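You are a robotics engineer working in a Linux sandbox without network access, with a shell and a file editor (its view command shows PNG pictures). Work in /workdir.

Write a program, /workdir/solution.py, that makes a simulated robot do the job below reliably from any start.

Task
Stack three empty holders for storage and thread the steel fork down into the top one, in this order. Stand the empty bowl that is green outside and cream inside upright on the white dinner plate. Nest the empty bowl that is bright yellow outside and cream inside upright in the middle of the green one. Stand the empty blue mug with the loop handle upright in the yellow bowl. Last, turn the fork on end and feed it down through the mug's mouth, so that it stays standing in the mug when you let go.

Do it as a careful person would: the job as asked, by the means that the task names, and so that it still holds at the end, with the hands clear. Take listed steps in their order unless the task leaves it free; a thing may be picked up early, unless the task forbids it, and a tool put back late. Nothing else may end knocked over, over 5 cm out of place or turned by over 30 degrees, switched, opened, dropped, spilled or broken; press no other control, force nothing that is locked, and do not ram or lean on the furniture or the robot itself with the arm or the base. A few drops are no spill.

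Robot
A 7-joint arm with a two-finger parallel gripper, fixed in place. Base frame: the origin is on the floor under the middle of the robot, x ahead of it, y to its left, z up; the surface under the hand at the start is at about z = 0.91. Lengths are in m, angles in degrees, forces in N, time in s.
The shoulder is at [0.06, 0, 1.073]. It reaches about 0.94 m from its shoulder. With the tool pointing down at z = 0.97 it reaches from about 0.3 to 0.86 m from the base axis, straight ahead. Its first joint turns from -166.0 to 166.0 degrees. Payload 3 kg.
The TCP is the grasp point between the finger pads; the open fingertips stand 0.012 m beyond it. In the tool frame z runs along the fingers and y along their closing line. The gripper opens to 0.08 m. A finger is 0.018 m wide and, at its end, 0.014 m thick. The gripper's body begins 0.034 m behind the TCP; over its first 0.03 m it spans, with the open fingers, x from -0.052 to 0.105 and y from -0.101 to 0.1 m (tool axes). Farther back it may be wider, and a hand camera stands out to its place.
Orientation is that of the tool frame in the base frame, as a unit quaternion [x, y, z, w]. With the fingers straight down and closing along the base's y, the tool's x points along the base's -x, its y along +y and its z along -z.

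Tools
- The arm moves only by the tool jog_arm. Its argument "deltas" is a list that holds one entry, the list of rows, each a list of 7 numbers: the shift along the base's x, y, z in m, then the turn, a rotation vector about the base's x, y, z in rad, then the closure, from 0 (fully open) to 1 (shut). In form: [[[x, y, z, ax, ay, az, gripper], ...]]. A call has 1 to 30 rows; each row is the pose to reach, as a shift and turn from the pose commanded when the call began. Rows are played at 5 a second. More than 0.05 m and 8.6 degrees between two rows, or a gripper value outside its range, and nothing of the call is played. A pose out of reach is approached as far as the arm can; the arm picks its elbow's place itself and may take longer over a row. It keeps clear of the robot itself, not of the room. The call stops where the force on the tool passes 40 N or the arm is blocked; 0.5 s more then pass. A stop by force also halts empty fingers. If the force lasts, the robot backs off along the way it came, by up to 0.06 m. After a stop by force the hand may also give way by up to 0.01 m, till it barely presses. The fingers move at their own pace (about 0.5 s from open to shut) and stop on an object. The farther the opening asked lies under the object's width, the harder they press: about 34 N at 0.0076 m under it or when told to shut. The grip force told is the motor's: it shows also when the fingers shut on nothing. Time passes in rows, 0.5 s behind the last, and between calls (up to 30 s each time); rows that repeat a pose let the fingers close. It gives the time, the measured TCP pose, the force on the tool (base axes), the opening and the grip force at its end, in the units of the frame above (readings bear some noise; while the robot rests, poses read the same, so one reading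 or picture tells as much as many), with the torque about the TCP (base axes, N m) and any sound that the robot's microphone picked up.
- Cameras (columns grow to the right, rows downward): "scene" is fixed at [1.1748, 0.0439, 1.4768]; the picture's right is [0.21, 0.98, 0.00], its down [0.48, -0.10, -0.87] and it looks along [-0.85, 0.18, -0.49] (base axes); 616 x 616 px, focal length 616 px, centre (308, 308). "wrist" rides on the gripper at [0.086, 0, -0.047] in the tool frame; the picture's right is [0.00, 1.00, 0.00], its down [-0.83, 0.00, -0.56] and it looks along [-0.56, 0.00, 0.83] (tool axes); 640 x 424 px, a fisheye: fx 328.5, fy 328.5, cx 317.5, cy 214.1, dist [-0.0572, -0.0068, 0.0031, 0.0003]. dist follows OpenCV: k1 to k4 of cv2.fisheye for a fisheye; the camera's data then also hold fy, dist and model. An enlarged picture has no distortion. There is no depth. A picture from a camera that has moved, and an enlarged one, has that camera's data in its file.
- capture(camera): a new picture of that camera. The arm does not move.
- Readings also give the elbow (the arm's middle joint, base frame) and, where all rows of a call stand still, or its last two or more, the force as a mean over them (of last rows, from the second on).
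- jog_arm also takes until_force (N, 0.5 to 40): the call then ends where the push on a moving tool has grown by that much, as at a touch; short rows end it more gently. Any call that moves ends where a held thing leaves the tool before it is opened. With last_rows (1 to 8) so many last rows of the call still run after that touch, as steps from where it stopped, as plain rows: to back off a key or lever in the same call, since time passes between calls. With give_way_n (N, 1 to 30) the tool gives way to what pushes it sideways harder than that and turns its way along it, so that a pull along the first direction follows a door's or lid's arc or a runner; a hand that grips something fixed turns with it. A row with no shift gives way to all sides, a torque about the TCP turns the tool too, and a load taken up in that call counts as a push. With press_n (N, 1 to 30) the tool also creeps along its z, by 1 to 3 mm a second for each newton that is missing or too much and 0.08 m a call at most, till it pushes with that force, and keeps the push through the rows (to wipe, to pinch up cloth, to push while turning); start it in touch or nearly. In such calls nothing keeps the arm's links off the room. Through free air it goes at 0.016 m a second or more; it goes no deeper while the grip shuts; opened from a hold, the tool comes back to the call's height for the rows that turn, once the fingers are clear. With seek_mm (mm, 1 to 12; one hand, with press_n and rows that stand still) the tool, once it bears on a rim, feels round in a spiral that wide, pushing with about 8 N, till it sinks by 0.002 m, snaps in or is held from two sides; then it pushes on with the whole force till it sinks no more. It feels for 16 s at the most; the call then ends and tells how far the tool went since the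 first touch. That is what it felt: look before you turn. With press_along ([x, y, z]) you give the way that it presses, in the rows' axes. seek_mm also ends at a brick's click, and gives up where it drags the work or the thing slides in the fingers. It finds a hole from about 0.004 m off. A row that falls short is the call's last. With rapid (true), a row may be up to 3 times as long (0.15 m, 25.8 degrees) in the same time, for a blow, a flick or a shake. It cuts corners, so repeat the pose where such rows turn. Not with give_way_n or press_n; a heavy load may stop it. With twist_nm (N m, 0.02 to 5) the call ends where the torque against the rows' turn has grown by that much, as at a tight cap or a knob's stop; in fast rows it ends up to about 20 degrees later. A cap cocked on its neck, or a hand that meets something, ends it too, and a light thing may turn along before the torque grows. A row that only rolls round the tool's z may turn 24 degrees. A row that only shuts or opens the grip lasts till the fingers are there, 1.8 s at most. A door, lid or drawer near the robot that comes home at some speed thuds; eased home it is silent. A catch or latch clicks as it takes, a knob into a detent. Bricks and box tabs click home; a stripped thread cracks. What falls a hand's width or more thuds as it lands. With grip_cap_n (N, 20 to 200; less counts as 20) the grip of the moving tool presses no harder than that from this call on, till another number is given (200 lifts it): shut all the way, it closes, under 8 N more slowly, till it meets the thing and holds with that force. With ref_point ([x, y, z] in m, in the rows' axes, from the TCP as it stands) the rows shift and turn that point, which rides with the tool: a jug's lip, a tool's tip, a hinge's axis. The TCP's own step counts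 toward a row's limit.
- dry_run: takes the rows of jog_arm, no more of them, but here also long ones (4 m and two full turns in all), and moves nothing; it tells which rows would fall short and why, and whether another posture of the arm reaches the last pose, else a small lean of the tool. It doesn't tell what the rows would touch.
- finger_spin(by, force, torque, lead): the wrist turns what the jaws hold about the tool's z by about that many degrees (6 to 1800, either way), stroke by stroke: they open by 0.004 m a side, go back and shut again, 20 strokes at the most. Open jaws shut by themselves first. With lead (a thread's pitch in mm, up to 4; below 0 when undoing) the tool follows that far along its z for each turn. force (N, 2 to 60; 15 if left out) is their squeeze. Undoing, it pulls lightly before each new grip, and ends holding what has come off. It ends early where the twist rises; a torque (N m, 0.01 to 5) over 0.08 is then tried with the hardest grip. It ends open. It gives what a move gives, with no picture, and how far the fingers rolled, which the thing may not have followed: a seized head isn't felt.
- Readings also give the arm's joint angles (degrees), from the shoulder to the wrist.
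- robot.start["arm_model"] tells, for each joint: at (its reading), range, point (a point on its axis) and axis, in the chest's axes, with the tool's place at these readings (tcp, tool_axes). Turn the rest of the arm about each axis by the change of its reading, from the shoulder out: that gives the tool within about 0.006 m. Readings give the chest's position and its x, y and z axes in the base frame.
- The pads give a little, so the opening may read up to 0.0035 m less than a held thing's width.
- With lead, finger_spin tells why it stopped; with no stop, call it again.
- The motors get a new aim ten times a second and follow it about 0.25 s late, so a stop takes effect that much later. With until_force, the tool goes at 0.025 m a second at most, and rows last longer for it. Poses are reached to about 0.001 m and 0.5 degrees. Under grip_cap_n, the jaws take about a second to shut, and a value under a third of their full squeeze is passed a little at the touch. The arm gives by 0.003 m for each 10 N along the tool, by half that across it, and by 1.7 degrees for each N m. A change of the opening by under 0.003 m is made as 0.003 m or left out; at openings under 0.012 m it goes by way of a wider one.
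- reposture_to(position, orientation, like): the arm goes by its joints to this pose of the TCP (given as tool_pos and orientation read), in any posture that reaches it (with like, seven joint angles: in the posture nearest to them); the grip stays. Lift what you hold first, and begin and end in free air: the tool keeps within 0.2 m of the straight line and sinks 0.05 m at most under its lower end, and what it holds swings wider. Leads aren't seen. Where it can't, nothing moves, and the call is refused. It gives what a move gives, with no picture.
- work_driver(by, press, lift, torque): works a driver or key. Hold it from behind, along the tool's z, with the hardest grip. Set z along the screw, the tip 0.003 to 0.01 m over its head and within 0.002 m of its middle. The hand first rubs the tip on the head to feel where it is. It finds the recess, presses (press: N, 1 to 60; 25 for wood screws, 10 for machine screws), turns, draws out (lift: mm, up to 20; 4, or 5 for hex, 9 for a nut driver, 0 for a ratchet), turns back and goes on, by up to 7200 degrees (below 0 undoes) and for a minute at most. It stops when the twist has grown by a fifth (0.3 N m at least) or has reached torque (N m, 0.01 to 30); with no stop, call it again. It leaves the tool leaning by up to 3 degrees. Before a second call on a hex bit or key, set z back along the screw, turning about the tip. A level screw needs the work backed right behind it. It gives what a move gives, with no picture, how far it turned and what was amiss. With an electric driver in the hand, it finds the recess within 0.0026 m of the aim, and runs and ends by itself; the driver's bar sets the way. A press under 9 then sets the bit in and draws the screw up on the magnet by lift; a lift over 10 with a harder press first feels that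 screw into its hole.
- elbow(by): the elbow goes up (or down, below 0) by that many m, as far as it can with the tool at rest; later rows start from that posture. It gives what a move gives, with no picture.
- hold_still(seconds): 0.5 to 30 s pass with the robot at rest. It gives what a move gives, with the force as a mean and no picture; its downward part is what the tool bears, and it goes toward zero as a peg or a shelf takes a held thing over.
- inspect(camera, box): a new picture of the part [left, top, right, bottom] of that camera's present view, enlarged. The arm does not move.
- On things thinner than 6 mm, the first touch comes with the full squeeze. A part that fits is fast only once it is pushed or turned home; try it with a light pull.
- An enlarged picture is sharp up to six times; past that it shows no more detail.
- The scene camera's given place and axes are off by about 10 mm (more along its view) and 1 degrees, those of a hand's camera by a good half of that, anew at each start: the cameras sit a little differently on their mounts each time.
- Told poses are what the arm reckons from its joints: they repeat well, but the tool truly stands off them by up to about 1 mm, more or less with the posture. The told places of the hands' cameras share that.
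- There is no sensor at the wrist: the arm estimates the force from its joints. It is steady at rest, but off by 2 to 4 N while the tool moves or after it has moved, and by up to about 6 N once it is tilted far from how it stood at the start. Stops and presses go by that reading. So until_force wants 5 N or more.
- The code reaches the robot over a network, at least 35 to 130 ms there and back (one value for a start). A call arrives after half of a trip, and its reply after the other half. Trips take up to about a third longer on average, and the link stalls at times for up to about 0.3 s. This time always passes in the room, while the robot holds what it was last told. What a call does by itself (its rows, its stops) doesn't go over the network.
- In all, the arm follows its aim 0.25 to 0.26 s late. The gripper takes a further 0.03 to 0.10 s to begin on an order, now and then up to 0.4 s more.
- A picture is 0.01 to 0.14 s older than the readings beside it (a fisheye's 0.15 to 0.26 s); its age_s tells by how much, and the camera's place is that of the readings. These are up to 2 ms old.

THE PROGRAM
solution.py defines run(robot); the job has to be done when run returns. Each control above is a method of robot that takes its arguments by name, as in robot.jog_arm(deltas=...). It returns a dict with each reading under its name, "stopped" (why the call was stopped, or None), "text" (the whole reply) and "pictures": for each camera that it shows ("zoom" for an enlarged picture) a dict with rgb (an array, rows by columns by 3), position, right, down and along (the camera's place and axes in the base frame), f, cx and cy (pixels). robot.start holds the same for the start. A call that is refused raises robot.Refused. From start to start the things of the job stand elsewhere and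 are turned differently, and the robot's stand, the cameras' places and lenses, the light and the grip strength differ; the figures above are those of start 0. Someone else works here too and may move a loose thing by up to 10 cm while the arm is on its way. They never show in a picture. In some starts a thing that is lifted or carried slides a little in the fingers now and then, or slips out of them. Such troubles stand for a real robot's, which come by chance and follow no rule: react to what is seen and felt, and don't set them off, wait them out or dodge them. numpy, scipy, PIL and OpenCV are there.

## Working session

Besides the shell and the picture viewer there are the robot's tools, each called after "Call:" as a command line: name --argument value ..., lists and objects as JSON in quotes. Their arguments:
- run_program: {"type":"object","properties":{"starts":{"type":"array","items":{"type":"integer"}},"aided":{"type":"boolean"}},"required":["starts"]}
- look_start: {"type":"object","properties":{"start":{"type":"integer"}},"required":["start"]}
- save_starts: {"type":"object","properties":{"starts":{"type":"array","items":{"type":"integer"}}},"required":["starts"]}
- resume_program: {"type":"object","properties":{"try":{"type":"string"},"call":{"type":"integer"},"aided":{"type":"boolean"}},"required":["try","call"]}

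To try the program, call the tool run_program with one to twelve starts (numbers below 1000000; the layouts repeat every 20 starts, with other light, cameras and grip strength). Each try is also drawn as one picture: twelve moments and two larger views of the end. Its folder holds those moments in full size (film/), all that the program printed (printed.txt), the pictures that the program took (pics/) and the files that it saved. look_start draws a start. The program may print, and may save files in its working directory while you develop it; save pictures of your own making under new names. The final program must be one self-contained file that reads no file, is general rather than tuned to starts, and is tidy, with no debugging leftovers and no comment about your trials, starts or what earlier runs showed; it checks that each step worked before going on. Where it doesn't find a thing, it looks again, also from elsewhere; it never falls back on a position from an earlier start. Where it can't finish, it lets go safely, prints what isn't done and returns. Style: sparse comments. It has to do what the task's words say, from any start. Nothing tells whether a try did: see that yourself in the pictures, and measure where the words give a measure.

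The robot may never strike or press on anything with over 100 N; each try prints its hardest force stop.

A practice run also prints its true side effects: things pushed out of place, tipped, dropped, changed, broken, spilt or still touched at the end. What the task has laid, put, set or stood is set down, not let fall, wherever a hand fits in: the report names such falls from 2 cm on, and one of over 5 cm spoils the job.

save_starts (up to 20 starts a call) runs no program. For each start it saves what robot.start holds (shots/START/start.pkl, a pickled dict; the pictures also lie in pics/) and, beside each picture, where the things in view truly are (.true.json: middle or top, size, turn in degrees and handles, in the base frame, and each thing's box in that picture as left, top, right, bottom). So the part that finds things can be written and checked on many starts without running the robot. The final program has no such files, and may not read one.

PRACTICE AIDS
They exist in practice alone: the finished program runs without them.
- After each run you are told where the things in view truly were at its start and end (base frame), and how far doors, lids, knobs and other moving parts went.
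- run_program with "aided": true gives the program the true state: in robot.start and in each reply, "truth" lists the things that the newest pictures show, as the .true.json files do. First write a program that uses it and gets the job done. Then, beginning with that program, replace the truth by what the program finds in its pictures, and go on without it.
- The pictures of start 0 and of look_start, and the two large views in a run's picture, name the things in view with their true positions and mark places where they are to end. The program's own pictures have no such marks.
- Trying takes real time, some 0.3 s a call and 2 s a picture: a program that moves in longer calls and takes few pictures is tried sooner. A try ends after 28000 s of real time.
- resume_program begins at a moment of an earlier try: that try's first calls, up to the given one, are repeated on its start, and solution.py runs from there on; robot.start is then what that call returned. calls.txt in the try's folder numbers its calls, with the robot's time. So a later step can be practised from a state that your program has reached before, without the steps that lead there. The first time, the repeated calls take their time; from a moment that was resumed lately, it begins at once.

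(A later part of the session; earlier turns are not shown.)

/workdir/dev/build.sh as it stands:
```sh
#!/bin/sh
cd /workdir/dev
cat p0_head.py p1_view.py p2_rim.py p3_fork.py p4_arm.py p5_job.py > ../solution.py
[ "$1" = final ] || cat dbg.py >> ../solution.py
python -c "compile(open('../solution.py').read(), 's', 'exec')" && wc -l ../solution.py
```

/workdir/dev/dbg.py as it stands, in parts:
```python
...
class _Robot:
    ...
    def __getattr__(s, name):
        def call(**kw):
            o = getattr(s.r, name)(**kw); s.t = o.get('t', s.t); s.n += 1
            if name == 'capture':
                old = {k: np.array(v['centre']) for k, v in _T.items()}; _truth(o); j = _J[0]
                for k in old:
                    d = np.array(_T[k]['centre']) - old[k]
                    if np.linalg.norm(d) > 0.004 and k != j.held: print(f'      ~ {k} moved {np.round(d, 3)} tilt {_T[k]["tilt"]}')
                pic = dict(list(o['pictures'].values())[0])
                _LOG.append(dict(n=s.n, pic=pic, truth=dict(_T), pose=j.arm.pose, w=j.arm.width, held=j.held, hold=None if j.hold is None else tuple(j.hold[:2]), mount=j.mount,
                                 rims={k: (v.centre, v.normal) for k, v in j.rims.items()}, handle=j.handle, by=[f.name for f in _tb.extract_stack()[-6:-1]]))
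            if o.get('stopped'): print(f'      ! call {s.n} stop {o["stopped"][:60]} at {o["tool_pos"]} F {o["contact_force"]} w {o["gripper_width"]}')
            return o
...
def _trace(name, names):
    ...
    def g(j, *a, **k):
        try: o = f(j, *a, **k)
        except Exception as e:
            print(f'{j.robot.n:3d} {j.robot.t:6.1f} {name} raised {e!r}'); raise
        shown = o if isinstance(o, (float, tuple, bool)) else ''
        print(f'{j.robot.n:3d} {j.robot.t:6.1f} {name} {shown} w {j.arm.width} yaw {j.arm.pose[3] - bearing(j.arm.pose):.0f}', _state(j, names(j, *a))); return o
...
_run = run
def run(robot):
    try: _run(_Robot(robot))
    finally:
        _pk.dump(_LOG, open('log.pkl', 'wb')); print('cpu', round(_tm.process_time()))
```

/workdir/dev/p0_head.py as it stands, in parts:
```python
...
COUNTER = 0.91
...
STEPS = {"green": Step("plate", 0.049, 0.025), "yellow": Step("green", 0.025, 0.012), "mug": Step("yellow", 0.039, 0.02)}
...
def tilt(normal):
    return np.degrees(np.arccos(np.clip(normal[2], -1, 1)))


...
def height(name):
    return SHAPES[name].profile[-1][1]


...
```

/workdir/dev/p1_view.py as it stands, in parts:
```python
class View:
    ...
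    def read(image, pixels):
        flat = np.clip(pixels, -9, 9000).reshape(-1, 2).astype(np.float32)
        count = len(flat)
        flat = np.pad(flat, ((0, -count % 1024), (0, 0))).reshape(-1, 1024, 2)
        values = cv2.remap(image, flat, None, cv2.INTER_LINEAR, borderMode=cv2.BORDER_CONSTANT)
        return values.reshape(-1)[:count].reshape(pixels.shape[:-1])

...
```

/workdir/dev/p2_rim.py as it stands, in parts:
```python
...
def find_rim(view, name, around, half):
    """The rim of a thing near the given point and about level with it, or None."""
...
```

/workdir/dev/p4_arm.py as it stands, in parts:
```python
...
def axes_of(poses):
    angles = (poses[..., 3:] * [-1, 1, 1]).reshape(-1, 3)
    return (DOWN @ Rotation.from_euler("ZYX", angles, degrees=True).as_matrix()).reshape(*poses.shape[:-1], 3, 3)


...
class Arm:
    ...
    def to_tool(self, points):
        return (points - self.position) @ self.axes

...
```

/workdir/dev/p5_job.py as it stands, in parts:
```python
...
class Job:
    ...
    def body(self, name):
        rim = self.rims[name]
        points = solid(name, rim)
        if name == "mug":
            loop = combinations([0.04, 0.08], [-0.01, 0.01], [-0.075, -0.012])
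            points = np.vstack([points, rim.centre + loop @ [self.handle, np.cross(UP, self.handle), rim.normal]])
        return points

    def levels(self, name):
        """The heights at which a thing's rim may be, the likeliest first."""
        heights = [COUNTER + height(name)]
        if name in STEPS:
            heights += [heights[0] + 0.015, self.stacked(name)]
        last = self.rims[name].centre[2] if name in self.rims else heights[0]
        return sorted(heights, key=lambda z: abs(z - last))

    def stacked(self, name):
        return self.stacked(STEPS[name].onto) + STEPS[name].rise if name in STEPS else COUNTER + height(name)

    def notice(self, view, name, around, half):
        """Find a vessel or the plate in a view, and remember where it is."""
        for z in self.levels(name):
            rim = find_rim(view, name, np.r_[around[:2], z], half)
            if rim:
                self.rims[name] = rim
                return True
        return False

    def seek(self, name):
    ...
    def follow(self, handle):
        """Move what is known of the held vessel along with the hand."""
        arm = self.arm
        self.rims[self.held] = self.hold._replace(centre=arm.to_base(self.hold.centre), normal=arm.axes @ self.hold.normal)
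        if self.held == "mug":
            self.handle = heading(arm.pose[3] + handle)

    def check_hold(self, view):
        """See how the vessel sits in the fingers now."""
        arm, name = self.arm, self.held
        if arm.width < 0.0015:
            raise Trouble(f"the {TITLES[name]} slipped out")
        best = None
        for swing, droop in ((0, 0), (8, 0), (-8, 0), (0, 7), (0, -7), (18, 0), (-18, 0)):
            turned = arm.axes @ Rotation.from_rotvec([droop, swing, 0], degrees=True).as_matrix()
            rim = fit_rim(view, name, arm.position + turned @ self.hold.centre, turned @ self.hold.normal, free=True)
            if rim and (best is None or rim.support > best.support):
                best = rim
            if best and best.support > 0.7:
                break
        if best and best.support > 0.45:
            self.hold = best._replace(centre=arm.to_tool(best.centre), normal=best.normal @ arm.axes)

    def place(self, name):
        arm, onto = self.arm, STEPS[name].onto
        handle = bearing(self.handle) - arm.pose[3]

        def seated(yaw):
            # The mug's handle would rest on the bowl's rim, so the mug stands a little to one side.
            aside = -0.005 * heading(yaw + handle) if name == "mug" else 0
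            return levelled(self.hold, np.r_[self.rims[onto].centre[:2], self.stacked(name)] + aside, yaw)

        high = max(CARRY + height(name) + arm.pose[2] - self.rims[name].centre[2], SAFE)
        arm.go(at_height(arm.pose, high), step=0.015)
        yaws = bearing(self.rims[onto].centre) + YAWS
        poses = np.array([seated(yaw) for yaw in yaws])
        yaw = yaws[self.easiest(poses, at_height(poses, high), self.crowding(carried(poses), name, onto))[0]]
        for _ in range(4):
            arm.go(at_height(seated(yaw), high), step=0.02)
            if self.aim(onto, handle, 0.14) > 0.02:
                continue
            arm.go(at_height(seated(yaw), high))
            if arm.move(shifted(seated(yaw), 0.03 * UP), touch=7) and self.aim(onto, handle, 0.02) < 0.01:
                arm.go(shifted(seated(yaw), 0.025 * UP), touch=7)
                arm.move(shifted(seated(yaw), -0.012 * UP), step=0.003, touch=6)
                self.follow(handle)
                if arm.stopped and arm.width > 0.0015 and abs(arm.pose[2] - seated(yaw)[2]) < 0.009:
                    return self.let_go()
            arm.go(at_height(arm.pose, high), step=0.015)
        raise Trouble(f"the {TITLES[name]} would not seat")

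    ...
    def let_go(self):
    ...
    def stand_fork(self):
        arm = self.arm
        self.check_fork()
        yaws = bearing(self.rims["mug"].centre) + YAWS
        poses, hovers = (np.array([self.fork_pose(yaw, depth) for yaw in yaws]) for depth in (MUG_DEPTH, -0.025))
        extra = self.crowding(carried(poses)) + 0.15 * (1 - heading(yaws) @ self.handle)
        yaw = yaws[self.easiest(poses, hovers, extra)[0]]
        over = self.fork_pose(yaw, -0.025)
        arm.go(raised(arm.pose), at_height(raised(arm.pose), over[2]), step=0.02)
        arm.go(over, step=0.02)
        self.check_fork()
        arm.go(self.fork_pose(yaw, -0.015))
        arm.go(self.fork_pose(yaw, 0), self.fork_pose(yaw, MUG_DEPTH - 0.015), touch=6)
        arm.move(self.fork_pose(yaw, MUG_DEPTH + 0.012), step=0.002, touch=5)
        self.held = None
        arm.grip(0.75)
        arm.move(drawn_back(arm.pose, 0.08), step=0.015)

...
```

View /tmp/a.png

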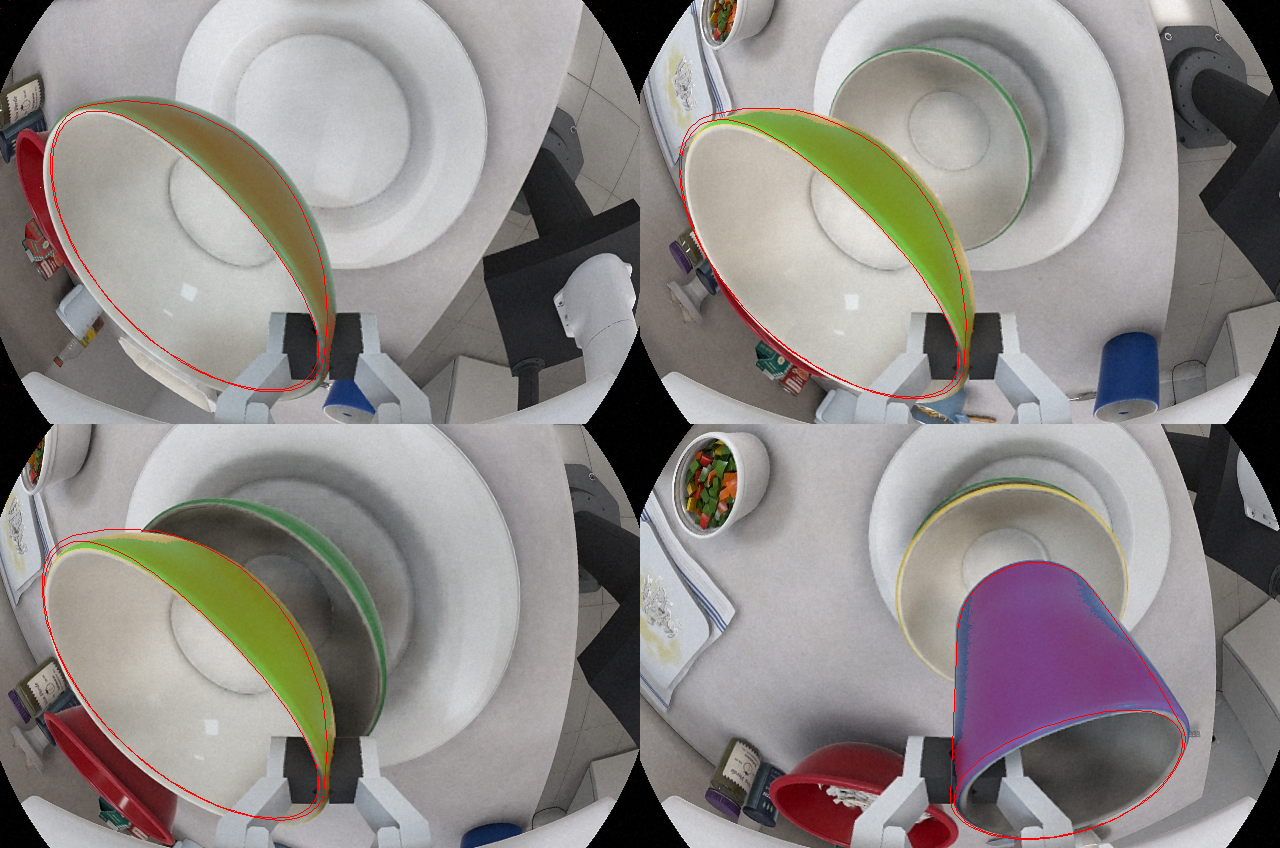

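```bash
cd /workdir && python - <<'E'
s = open('dev/p5_job.py').read()
a = s.index('        best = None\n        for swing'); b = s.index('    def place(self')
s = s[:a] + '\n' + s[b:]
s = s.replace("""        rim = self.rims[name]
        self.hold = rim._replace(centre=arm.to_tool(rim.centre), normal=rim.normal @ arm.axes)
""", """        rim, axes = self.rims[name], axes_of(grasp)
        self.hold = rim._replace(centre=(rim.centre - grasp[:3]) @ axes, normal=rim.normal @ axes)
""")
s = s.replace("""        for z in self.levels(name):
            rim = find_rim(view, name, np.r_[around[:2], z], half)
            if rim:
                self.rims[name] = rim
                return True
        return False
""", """        rims = [rim for z in self.levels(name) if (rim := find_rim(view, name, np.r_[around[:2], z], half))]
        if rims:
            self.rims[name] = max(rims, key=lambda rim: rim.support * len(rim.edges.angles) * (1 - tilt(rim.normal) / 50))
        return bool(rims)
""")
a = s.index('    def levels'); b = s.index('    def stacked')
s = s[:a] + '''    def levels(self, name):
        """The heights at which a thing's rim may be."""
        lowest = COUNTER + height(name)
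        return [lowest, lowest + 0.016, self.stacked(name)] if name in STEPS else [lowest]

''' + s[b:]
s = s.replace("MUG_DEPTH + 0.012), step", "MUG_DEPTH + 0.003), step")
s = s.replace("""        self.let_go()

    # Fork""", """            if self.held in STEPS:
                self.follow(0)
        self.let_go()

    # Fork""")
open('dev/p5_job.py', 'w').write(s)
s = open('dev/dbg.py').read()
s = s.replace("""            if o.get('stopped'): print(""", """            if o.get('stopped') and not ('as much as was asked' in o['stopped'] and kw['deltas'][0][0][2] > -0.0031 and kw['deltas'][0][-1][2] < -0.009): print(""")
s = s.replace("shown = o if isinstance(o, (float, tuple, bool)) else ''", "shown = round(o, 3) if isinstance(o, float) else (o[0].tolist(), round(o[1], 2)) if isinstance(o, tuple) else ''")
s = s.replace("[:60]", "[:90]")
s = s.replace("""    try: _run(_Robot(robot))
    finally:
""", """    import io, contextlib
    buf = io.StringIO()
    try:
        with contextlib.redirect_stdout(buf): _run(_Robot(robot))
    finally:
        open('trace.txt', 'w').write(buf.getvalue())
        print('; '.join(l[:70] for l in buf.getvalue().splitlines() if l[:1].isalpha()))
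""")
open('dev/dbg.py', 'w').write(s)
E
dev/build.sh
```

```text
1159 ../solution.py
```

Call:
run_program --starts '[1,2,3,4,5,6,7,8]' --aided true

```text
start 1: the program ran to its end; ended at 242 s after 103 calls; force stops 0; side effects: none; picture: runs/015_start1/film.png
truly, at the start (base frame, m): cereal bowl middle [0.44, 0.571, 0.944], turned 137.0 degrees; dinner plate middle [0.564, 0.359, 0.922], turned -45.0 degrees; cereal bowl middle [0.708, 0.125, 0.944], turned 137.0 degrees; mug middle [0.254, 0.524, 0.957], turned -10.0 degrees; fork middle [0.166, 0.721, 0.921], turned 26.0 degrees
truly, at the end (base frame, m): cereal bowl middle [0.566, 0.36, 0.95], turned 88.0 degrees; dinner plate middle [0.564, 0.359, 0.922], turned -45.0 degrees; cereal bowl middle [0.567, 0.362, 0.975], turned -173.0 degrees; mug middle [0.563, 0.35, 1.001], turned -100.0 degrees; fork middle [0.535, 0.377, 1.037], turned -13.0 degrees

cpu 42

start 2: the program ran to its end; ended at 327 s after 152 calls; force stops 0; side effects: fork was dropped, not set down; picture: runs/015_start2/film.png
truly, at the start (base frame, m): cereal bowl middle [0.361, 0.632, 0.944], turned -133.0 degrees; dinner plate middle [0.457, 0.303, 0.922], turned -43.0 degrees; cereal bowl middle [0.627, 0.097, 0.944], turned 4.0 degrees; mug middle [0.18, 0.545, 0.957], turned 133.0 degrees; fork middle [0.173, 0.774, 0.921], turned -32.0 degrees
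truly, at the end (base frame, m): cereal bowl middle [0.46, 0.304, 0.95], turned 137.0 degrees; dinner plate middle [0.458, 0.303, 0.922], turned -43.0 degrees; cereal bowl middle [0.463, 0.304, 0.975], turned -15.0 degrees; mug middle [0.455, 0.312, 1.002], turned 135.0 degrees; fork middle [0.14, 0.652, 0.921], turned -33.0 degrees; cheese bowl middle [0.311, 0.82, 0.946], turned -45.0 degrees; silicone spatula middle [0.255, 0.955, 0.916], turned 48.0 degrees
truly, parts that move: top worktop unit drawer slides from 0 (shut) to 475 (open) mm: 0 at the start, 0 to 0 on the way, 0 at the end; second worktop unit drawer slides from 0 (shut) to 475 (open) mm: 0 at the start, 0 to 0 on the way, 0 at the end
Trying again: stopped in row 6: the held thing left the tool; the comm; Trying again: stopped in row 8: the held thing left the tool; the comm; Trying again: the arm fell short; Trying again: the arm fell short; Trying again: the arm fell short; Trying again: the arm fell short; Not done: fork (the fork could not be stood in the mug)
cpu 56

start 3: the program ran to its end; ended at 262 s after 120 calls; force stops 0; side effects: none; picture: runs/015_start3/film.png
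truly, at the start (base frame, m): cereal bowl middle [0.661, 0.168, 0.944], turned 21.0 degrees; dinner plate middle [0.552, -0.095, 0.922], turned -90.0 degrees; cereal bowl middle [0.502, -0.359, 0.944], turned -23.0 degrees; mug middle [0.452, 0.135, 0.957], turned 45.0 degrees; fork middle [0.437, 0.369, 0.921], turned -114.0 degrees
truly, at the end (base frame, m): cereal bowl middle [0.537, -0.107, 0.95], turned 37.0 degrees; dinner plate middle [0.552, -0.095, 0.922], turned -90.0 degrees; cereal bowl middle [0.538, -0.108, 0.975], turned -96.0 degrees; mug middle [0.549, -0.103, 1.001], turned 21.0 degrees; fork middle [0.55, -0.092, 1.042], turned -133.0 degrees
Trying again: stopped in row 6: the held thing left the tool; the comm; Trying again: the yellow bowl would not seat
cpu 43

start 4: the program ran to its end; ended at 448 s after 217 calls; force stops 0; side effects: fork was dropped, not set down; picture: runs/015_start4/film.png
truly, at the start (base frame, m): cereal bowl middle [0.39, 0.546, 0.944], turned -132.0 degrees; dinner plate middle [0.493, 0.288, 0.922], turned -45.0 degrees; cereal bowl middle [0.622, 0.079, 0.944], turned 137.0 degrees; mug middle [0.205, 0.427, 0.957], turned 91.0 degrees; fork middle [0.059, 0.607, 0.921], turned -107.0 degrees
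truly, at the end (base frame, m): cereal bowl middle [0.492, 0.288, 0.95], turned 23.0 degrees; dinner plate middle [0.493, 0.288, 0.922], turned -45.0 degrees; cereal bowl middle [0.492, 0.285, 0.975], turned 21.0 degrees; mug middle [0.491, 0.297, 1.001], turned 98.0 degrees; fork middle [0.066, 0.602, 0.921], turned -98.0 degrees; cheese bowl middle [0.311, 0.75, 0.946], turned -45.0 degrees; top worktop unit drawer middle [0.027, 0.833, 0.78], slid to 0.0 (shut 0.0, open 0.475); oven dish middle [0.156, 1.047, 0.94], turned 43.0 degrees
truly, parts that move: top worktop unit drawer slides from 0 (shut) to 475 (open) mm: 0 at the start, 0 to 0 on the way, 0 at the end; second worktop unit drawer slides from 0 (shut) to 475 (open) mm: 0 at the start, 0 to 0 on the way, 0 at the end
Trying again: the mug would not seat; Trying again: the arm fell short; Trying again: the arm fell short; Trying again: the arm fell short; Trying again: the arm fell short; Trying again: the arm fell short; Trying again: the arm fell short; Not done: fork (the fork could not be stood in the mug)
cpu 57

start 5: the program ran to its end; ended at 261 s after 115 calls; force stops 0; side effects: none; picture: runs/015_start5/film.png
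truly, at the start (base frame, m): cereal bowl middle [0.363, 0.602, 0.944], turned 147.0 degrees; dinner plate middle [0.474, 0.342, 0.922], turned -146.0 degrees; cereal bowl middle [0.653, 0.166, 0.944], turned -137.0 degrees; mug middle [0.232, 0.513, 0.957], turned -60.0 degrees; fork middle [0.141, 0.675, 0.921], turned -173.0 degrees
truly, at the end (base frame, m): cereal bowl middle [0.475, 0.342, 0.95], turned 110.0 degrees; dinner plate middle [0.474, 0.342, 0.922], turned -146.0 degrees; cereal bowl middle [0.477, 0.343, 0.975], turned -132.0 degrees; mug middle [0.483, 0.332, 1.002], turned -58.0 degrees; fork middle [0.457, 0.325, 1.042], turned 51.0 degrees
truly, parts that move: top worktop unit drawer slides from 0 (shut) to 475 (open) mm: 0 at the start, 0 to 0 on the way, 0 at the end

cpu 43

start 6: the program ran to its end; ended at 302 s after 126 calls; force stops 0; side effects: none; picture: runs/015_start6/film.png
truly, at the start (base frame, m): cereal bowl middle [0.316, 0.568, 0.944], turned -80.0 degrees; dinner plate middle [0.526, 0.354, 0.922], turned -44.0 degrees; cereal bowl middle [0.605, 0.068, 0.944], turned 141.0 degrees; mug middle [0.188, 0.409, 0.957], turned 28.0 degrees; fork middle [0.157, 0.597, 0.921], turned -134.0 degrees
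truly, at the end (base frame, m): cereal bowl middle [0.528, 0.357, 0.95], turned -15.0 degrees; dinner plate middle [0.526, 0.354, 0.922], turned -44.0 degrees; cereal bowl middle [0.53, 0.358, 0.975], turned -171.0 degrees; mug middle [0.535, 0.369, 1.001], turned 65.0 degrees; fork middle [0.524, 0.38, 1.041], turned -83.0 degrees; ramekin middle [0.746, 0.286, 0.939], turned -45.0 degrees
Trying again: the mug is no longer where it was
cpu 43

start 7: the program ran to its end; ended at 121 s after 47 calls; force stops 0; side effects: none; picture: runs/015_start7/film.png
truly, at the start (base frame, m): cereal bowl middle [0.412, 0.53, 0.944], turned -49.0 degrees; dinner plate middle [0.528, 0.252, 0.922], turned -45.0 degrees; cereal bowl middle [0.658, 0.017, 0.944], turned -48.0 degrees; mug middle [0.304, 0.382, 0.957], turned -88.0 degrees; fork middle [0.139, 0.507, 0.921], turned 60.0 degrees
truly, at the end (base frame, m): cereal bowl middle [0.53, 0.254, 0.95], turned -134.0 degrees; dinner plate middle [0.528, 0.252, 0.922], turned -45.0 degrees; cereal bowl middle [0.658, 0.017, 0.944], turned -48.0 degrees; mug middle [0.304, 0.382, 0.957], turned -88.0 degrees; fork middle [0.139, 0.507, 0.921], turned 60.0 degrees
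Not done: yellow bowl, mug, fork (the arm fell short)
cpu 32

start 8: the program ran to its end; ended at 271 s after 115 calls; force stops 0; side effects: none; picture: runs/015_start8/film.png
truly, at the start (base frame, m): cereal bowl middle [0.403, 0.448, 0.944], turned 133.0 degrees; dinner plate middle [0.528, 0.252, 0.922], turned -45.0 degrees; cereal bowl middle [0.698, 0.071, 0.944], turned 45.0 degrees; mug middle [0.26, 0.357, 0.957], turned -85.0 degrees; fork middle [0.098, 0.515, 0.921], turned 105.0 degrees
truly, at the end (base frame, m): cereal bowl middle [0.531, 0.254, 0.95], turned 157.0 degrees; dinner plate middle [0.528, 0.252, 0.922], turned -45.0 degrees; cereal bowl middle [0.533, 0.255, 0.975], turned 6.0 degrees; mug middle [0.537, 0.243, 1.001], turned -70.0 degrees; fork middle [0.555, 0.249, 1.042], turned 157.0 degrees
truly, parts that move: top worktop unit drawer slides from 0 (shut) to 475 (open) mm: 0 at the start, 0 to 0 on the way, 0 at the end; second worktop unit drawer slides from 0 (shut) to 475 (open) mm: 0 at the start, 0 to 0 on the way, 0 at the end

cpu 42
```

```bash
cd /workdir; ls; ls dev runs; wc -l dev/p*.py; cat dev/build.sh; cat dev/p0_head.py dev/p1_view.py
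```

```text
dev
pics
runs
shots
solution.py
start0
dev:
base.py
build.sh
c1.py
dbg.py
e1.py
e2.py
e3.py
e4.py
e5.py
e6.py
e7.py
kin.py
mont.py
mounts.pkl
mounts2.pkl
p0_head.py
p1_view.py
p2_rim.py
p3_fork.py
p4_arm.py
p5_job.py
t1.py
t10.py
t11.py
t12.py
t13.py
t2.py
t3.py
t4.py
t5.py
t6.py
t7.py
t8.py
t9.py
tutil.py

runs:
002_start0
003_start0
004_start0
005_start0
006_start0
007_start0
008_start0
011_start0
011_start1
011_start2
011_start3
011_start4
011_start5
011_start6
011_start7
011_start8
011_start9
012_start0
013_start1
013_start10
013_start11
013_start12
013_start2
013_start3
013_start4
013_start5
013_start6
013_start7
013_start8
013_start9
014_start0
015_start1
015_start2
015_start3
015_start4
015_start5
015_start6
015_start7
015_start8
   99 dev/p0_head.py
  153 dev/p1_view.py
  171 dev/p2_rim.py
   96 dev/p3_fork.py
  138 dev/p4_arm.py
  414 dev/p5_job.py
 1071 total
#!/bin/sh
cd /workdir/dev
cat p0_head.py p1_view.py p2_rim.py p3_fork.py p4_arm.py p5_job.py > ../solution.py
[ "$1" = final ] || cat dbg.py >> ../solution.py
python -c "compile(open('../solution.py').read(), 's', 'exec')" && wc -l ../solution.py
"""Stack two bowls and a mug on the plate, then stand the fork in the mug.

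Poses are [x, y, z, yaw, pitch, roll]; yaw is not wrapped, as it goes with the last joint.
"""
from collections import namedtuple
from copy import copy
from functools import cached_property

import cv2
import numpy as np
from scipy.optimize import least_squares
from scipy.spatial.transform import Rotation

UP = np.array([0.0, 0.0, 1.0])
COUNTER = 0.91

# profile: (radius, depth under the rim) down the outside; seam: radius at which the colour begins;
# wall, lean and bite: where, how slanted and how deep the rim is pinched
Shape = namedtuple("Shape", "profile seam wall lean bite")
BOWL = Shape(((0.075, 0), (0.0715, 0.013), (0.066, 0.026), (0.058, 0.038), (0.046, 0.051), (0.031, 0.068)),
             0.0730, 0.0725, 19.0, 0.003)
MUG = Shape(((0.039, 0), (0.039, 0.02), (0.039, 0.04), (0.039, 0.065), (0.039, 0.095)), 0.0378, 0.0368, 0.0, 0.008)
PLATE = Shape(((0.135, 0), (0.075, 0.025)), 0.1345, 0.0, 0.0, 0.0)
SHAPES = {"plate": PLATE, "green": BOWL, "yellow": BOWL, "mug": MUG}
TITLES = {"plate": "plate", "green": "green bowl", "yellow": "yellow bowl", "mug": "mug", "fork": "fork"}

# rise: from the rim of the lower thing to that of the upper; slack: how far off centre it may stand
Step = namedtuple("Step", "onto rise slack")
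STEPS = {"green": Step("plate", 0.049, 0.025), "yellow": Step("green", 0.025, 0.012), "mug": Step("yellow", 0.039, 0.02)}


class Trouble(Exception):
    """A step did not work, but may be tried again."""


class Lost(Exception):
    """The job can't be finished."""


def heading(degrees):
    a = np.radians(degrees)
    return np.stack([np.cos(a), np.sin(a), np.zeros_like(a)], -1)


def bearing(p):
    return np.degrees(np.arctan2(p[..., 1], p[..., 0]))


def wrap(degrees):
    return (degrees + 180) % 360 - 180


def unit(v):
    return v / (np.linalg.norm(v, axis=-1, keepdims=True) + 1e-12)


def apart(a, b):
    return np.hypot(a[..., 0] - b[..., 0], a[..., 1] - b[..., 1])


def tilt(normal):
    return np.degrees(np.arccos(np.clip(normal[2], -1, 1)))


def ramp(x, low, high):
    return np.clip((x - low) / (high - low), 0, 1)


def height(name):
    return SHAPES[name].profile[-1][1]


def disc(radius):
    return cv2.getStructuringElement(cv2.MORPH_ELLIPSE, (2 * radius + 1, 2 * radius + 1))


def combinations(*values):
    return np.stack(np.meshgrid(*values, indexing="ij"), -1).reshape(-1, len(values))


def grid(centre, half, step, z):
    d = np.arange(-half, half + step / 2, step)
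    return combinations(centre[0] + d, centre[1] + d, [z]).reshape(len(d), len(d), 3)


def tipping(normal):
    """The least turn that takes the upright to this normal."""
    return Rotation.from_quat([-normal[1], normal[0], 0, 1 + normal[2]]).as_matrix()


def circle(centre, normal, radius, angles):
    return centre + radius * heading(angles) @ tipping(normal).T


def within_reach(points):
    r = np.hypot(points[..., 0], points[..., 1])
    return (r > 0.25) & (r < 0.92) & (np.abs(bearing(points)) < 140)


class View:
    """A picture, with its camera's model and the colour maps drawn from it."""

    def __init__(self, picture, mount=(0.0,) * 6, screens=()):
        self.rgb = np.asarray(picture["rgb"])
        self.focal = np.array([picture["f"], picture.get("fy", picture["f"])])
        self.middle = np.array([picture["cx"], picture["cy"]])
        self.lens = picture["dist"] if picture.get("model") == "fisheye" else None
        axes = np.column_stack([picture["right"], picture["down"], picture["along"]])
        self.told = np.array(picture["position"], float), Rotation.from_matrix(axes).as_matrix()
        self.screens = tuple(screens)
        self.correct(mount)

    def correct(self, mount):
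        position, axes = self.told
        self.position = position + axes @ mount[:3]
        self.axes = axes @ Rotation.from_rotvec(mount[3:]).as_matrix()
        self.__dict__.pop("sight", None)

    def without(self, *screens):
        """The same view, blind where these clouds of points cover it."""
        view = copy(self)
        view.screens += screens
        view.__dict__.pop("sight", None)
        return view

    def pixels(self, points):
        d = (points - self.position) @ self.axes
        if self.lens is None:
            scale = 1 / np.maximum(d[..., 2], 1e-4)
        else:
            r = np.hypot(d[..., 0], d[..., 1]) + 1e-12
            t = np.minimum(np.arctan2(r, d[..., 2]), 1.5)
            scale = t * np.polyval([*self.lens[::-1], 1], t * t) / r
        return d[..., :2] * scale[..., None] * self.focal + self.middle

    @staticmethod
    def read(image, pixels):
        flat = np.clip(pixels, -9, 9000).reshape(-1, 2).astype(np.float32)
        count = len(flat)
        flat = np.pad(flat, ((0, -count % 1024), (0, 0))).reshape(-1, 1024, 2)
        values = cv2.remap(image, flat, None, cv2.INTER_LINEAR, borderMode=cv2.BORDER_CONSTANT)
        return values.reshape(-1)[:count].reshape(pixels.shape[:-1])

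    def sample(self, image, points):
        """Values of a map at points in space, and whether each is in sight."""
        pixels = self.pixels(points)
        return self.read(image, pixels), self.read(self.sight, pixels) > 0.99

    @cached_property
    def sight(self):
        mask = np.ones(self.rgb.shape[:2], np.uint8)
        if self.lens is not None:
            black = (cv2.blur(self.rgb, (5, 5)).max(2) < 14).astype(np.uint8)
            labels = cv2.connectedComponents(black)[1]
            corners = labels[[0, 0, -1, -1], [0, -1, 0, -1]]
            mask[np.isin(labels, corners[corners > 0])] = 0
        for points in self.screens:
            cv2.fillConvexPoly(mask, cv2.convexHull(self.pixels(points).clip(-2000, 2000).astype(np.int32)), 0)
        return cv2.erode(mask, disc(5), borderValue=1).astype(np.float32)

    @cached_property
    def balanced(self):
        """Colours scaled so that the common grey of the picture is 1."""
        rgb = self.rgb.astype(np.float32) + 1
        top, low = rgb.max(2), rgb.min(2)
        grey = (top - low < 0.25 * top) & (top > 70) & (top < 250)
        pool = rgb[grey] if grey.sum() > 2000 else rgb.reshape(-1, 3)
        return rgb / (np.median(pool / pool.mean(1, keepdims=True), 0) * np.median(pool.mean(1)))

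    @cached_property
    def light(self):
        return np.log(self.balanced.mean(2) + 0.05)

    @cached_property
    def chroma(self):
        r, g, b = cv2.split(self.balanced)
        return {"green": g - 0.7 * r - 0.3 * b - np.maximum(b - g, 0),
                "yellow": (r + g) / 2 - b - 2 * np.maximum(g - 1.05 * r, 0) - 2 * np.maximum(r - 1.25 * g, 0),
                "mug": b - (r + g) / 2 - np.maximum(g - b, 0) - 0.5 * np.maximum(g - r, 0)}

    @cached_property
    def tint(self):
        """For each thing, how surely a pixel has its colour."""
        top = self.balanced.max(2) + 0.08
        limits = {"green": (0.12, 0.28), "yellow": (0.30, 0.50), "mug": (0.24, 0.38)}
        return {name: ramp(self.chroma[name] / top, *limits[name]) for name in limits}

    @cached_property
    def hue(self):
        """For each thing, how far a pixel leans towards its colour."""
        top = self.balanced.max(2) + 0.4
        return {name: chroma / top for name, chroma in self.chroma.items()}

    @cached_property
    def rising(self):
        """For each thing, a map that steps up outwards across its rim."""
        return {"plate": -0.6 * self.light, **{name: hue - 0.12 * self.light for name, hue in self.hue.items()}}

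    @cached_property
    def slope(self):
        smooth = cv2.GaussianBlur(self.light, (0, 0), 0.8)
        return cv2.Sobel(smooth, -1, 1, 0) / 8, cv2.Sobel(smooth, -1, 0, 1) / 8

    @cached_property
    def busy(self):
        return ramp(np.hypot(*self.slope), 0.015, 0.04)

    @cached_property
    def clutter(self):
        """Where the picture shows something bulky in place of the bare counter."""
        marks = ((self.busy > 0.3) | (self.vivid > 0.22)).astype(np.uint8)
        marks = cv2.morphologyEx(marks, cv2.MORPH_CLOSE, disc(7))
        return cv2.blur(cv2.morphologyEx(marks, cv2.MORPH_OPEN, disc(7)).astype(np.float32), (7, 7))

    @cached_property
    def vivid(self):
        smooth = cv2.GaussianBlur(self.balanced, (0, 0), 1.0)
        return (smooth.max(2) - smooth.min(2)) / (smooth.max(2) + 0.08)


def mean_seen(values, seen, least=0.5):
    return (values * seen).sum(-1) / np.maximum(seen.sum(-1), least * seen.shape[-1])


def vessel_score(view, name, centres):
    """How well a coloured wall with a pale inside fits at each of these rim centres."""
    shape, tint = SHAPES[name], view.tint[name]
    c, radius = centres[:, None], shape.profile[0][0]
    facing = bearing(view.position - centres)[:, None]
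    near = heading(facing + np.arange(-60, 61, 20))
    wall, shown = [], []
    for (r0, d0), (r1, d1) in zip(shape.profile[:3], shape.profile[1:4]):
        points = c + near * (r0 + r1) / 2 - UP * (d0 + d1) / 2
        value, seen = view.sample(tint, points)
        outward = unit(near * (d1 - d0) - UP * (r0 - r1))
        wall.append(value)
        shown.append(seen & ((unit(view.position - points) * outward).sum(-1) > 0.05))
    inside = view.sample(tint, c + 0.75 * radius * heading(facing + np.arange(0, 360, 30)))[0]
    beside = view.sample(tint, c + 1.25 * radius * heading(facing + np.arange(90, 271, 30)))[0]
    return mean_seen(np.hstack(wall), np.hstack(shown), 0.3) - 1.5 * inside.mean(1) - beside.mean(1)


def spot(view, name):
    """Roughly where a slanting view shows a coloured vessel, or None."""
    centres = grid([0, 0], 0.92, 0.01, COUNTER + height(name)).reshape(-1, 3)
    centres = centres[within_reach(centres) & (view.read(view.sight, view.pixels(centres)) > 0)]
    if not len(centres):
        return None
    scores = vessel_score(view, name, centres)
    return centres[scores.argmax()] if scores.max() > 0.5 else None
```

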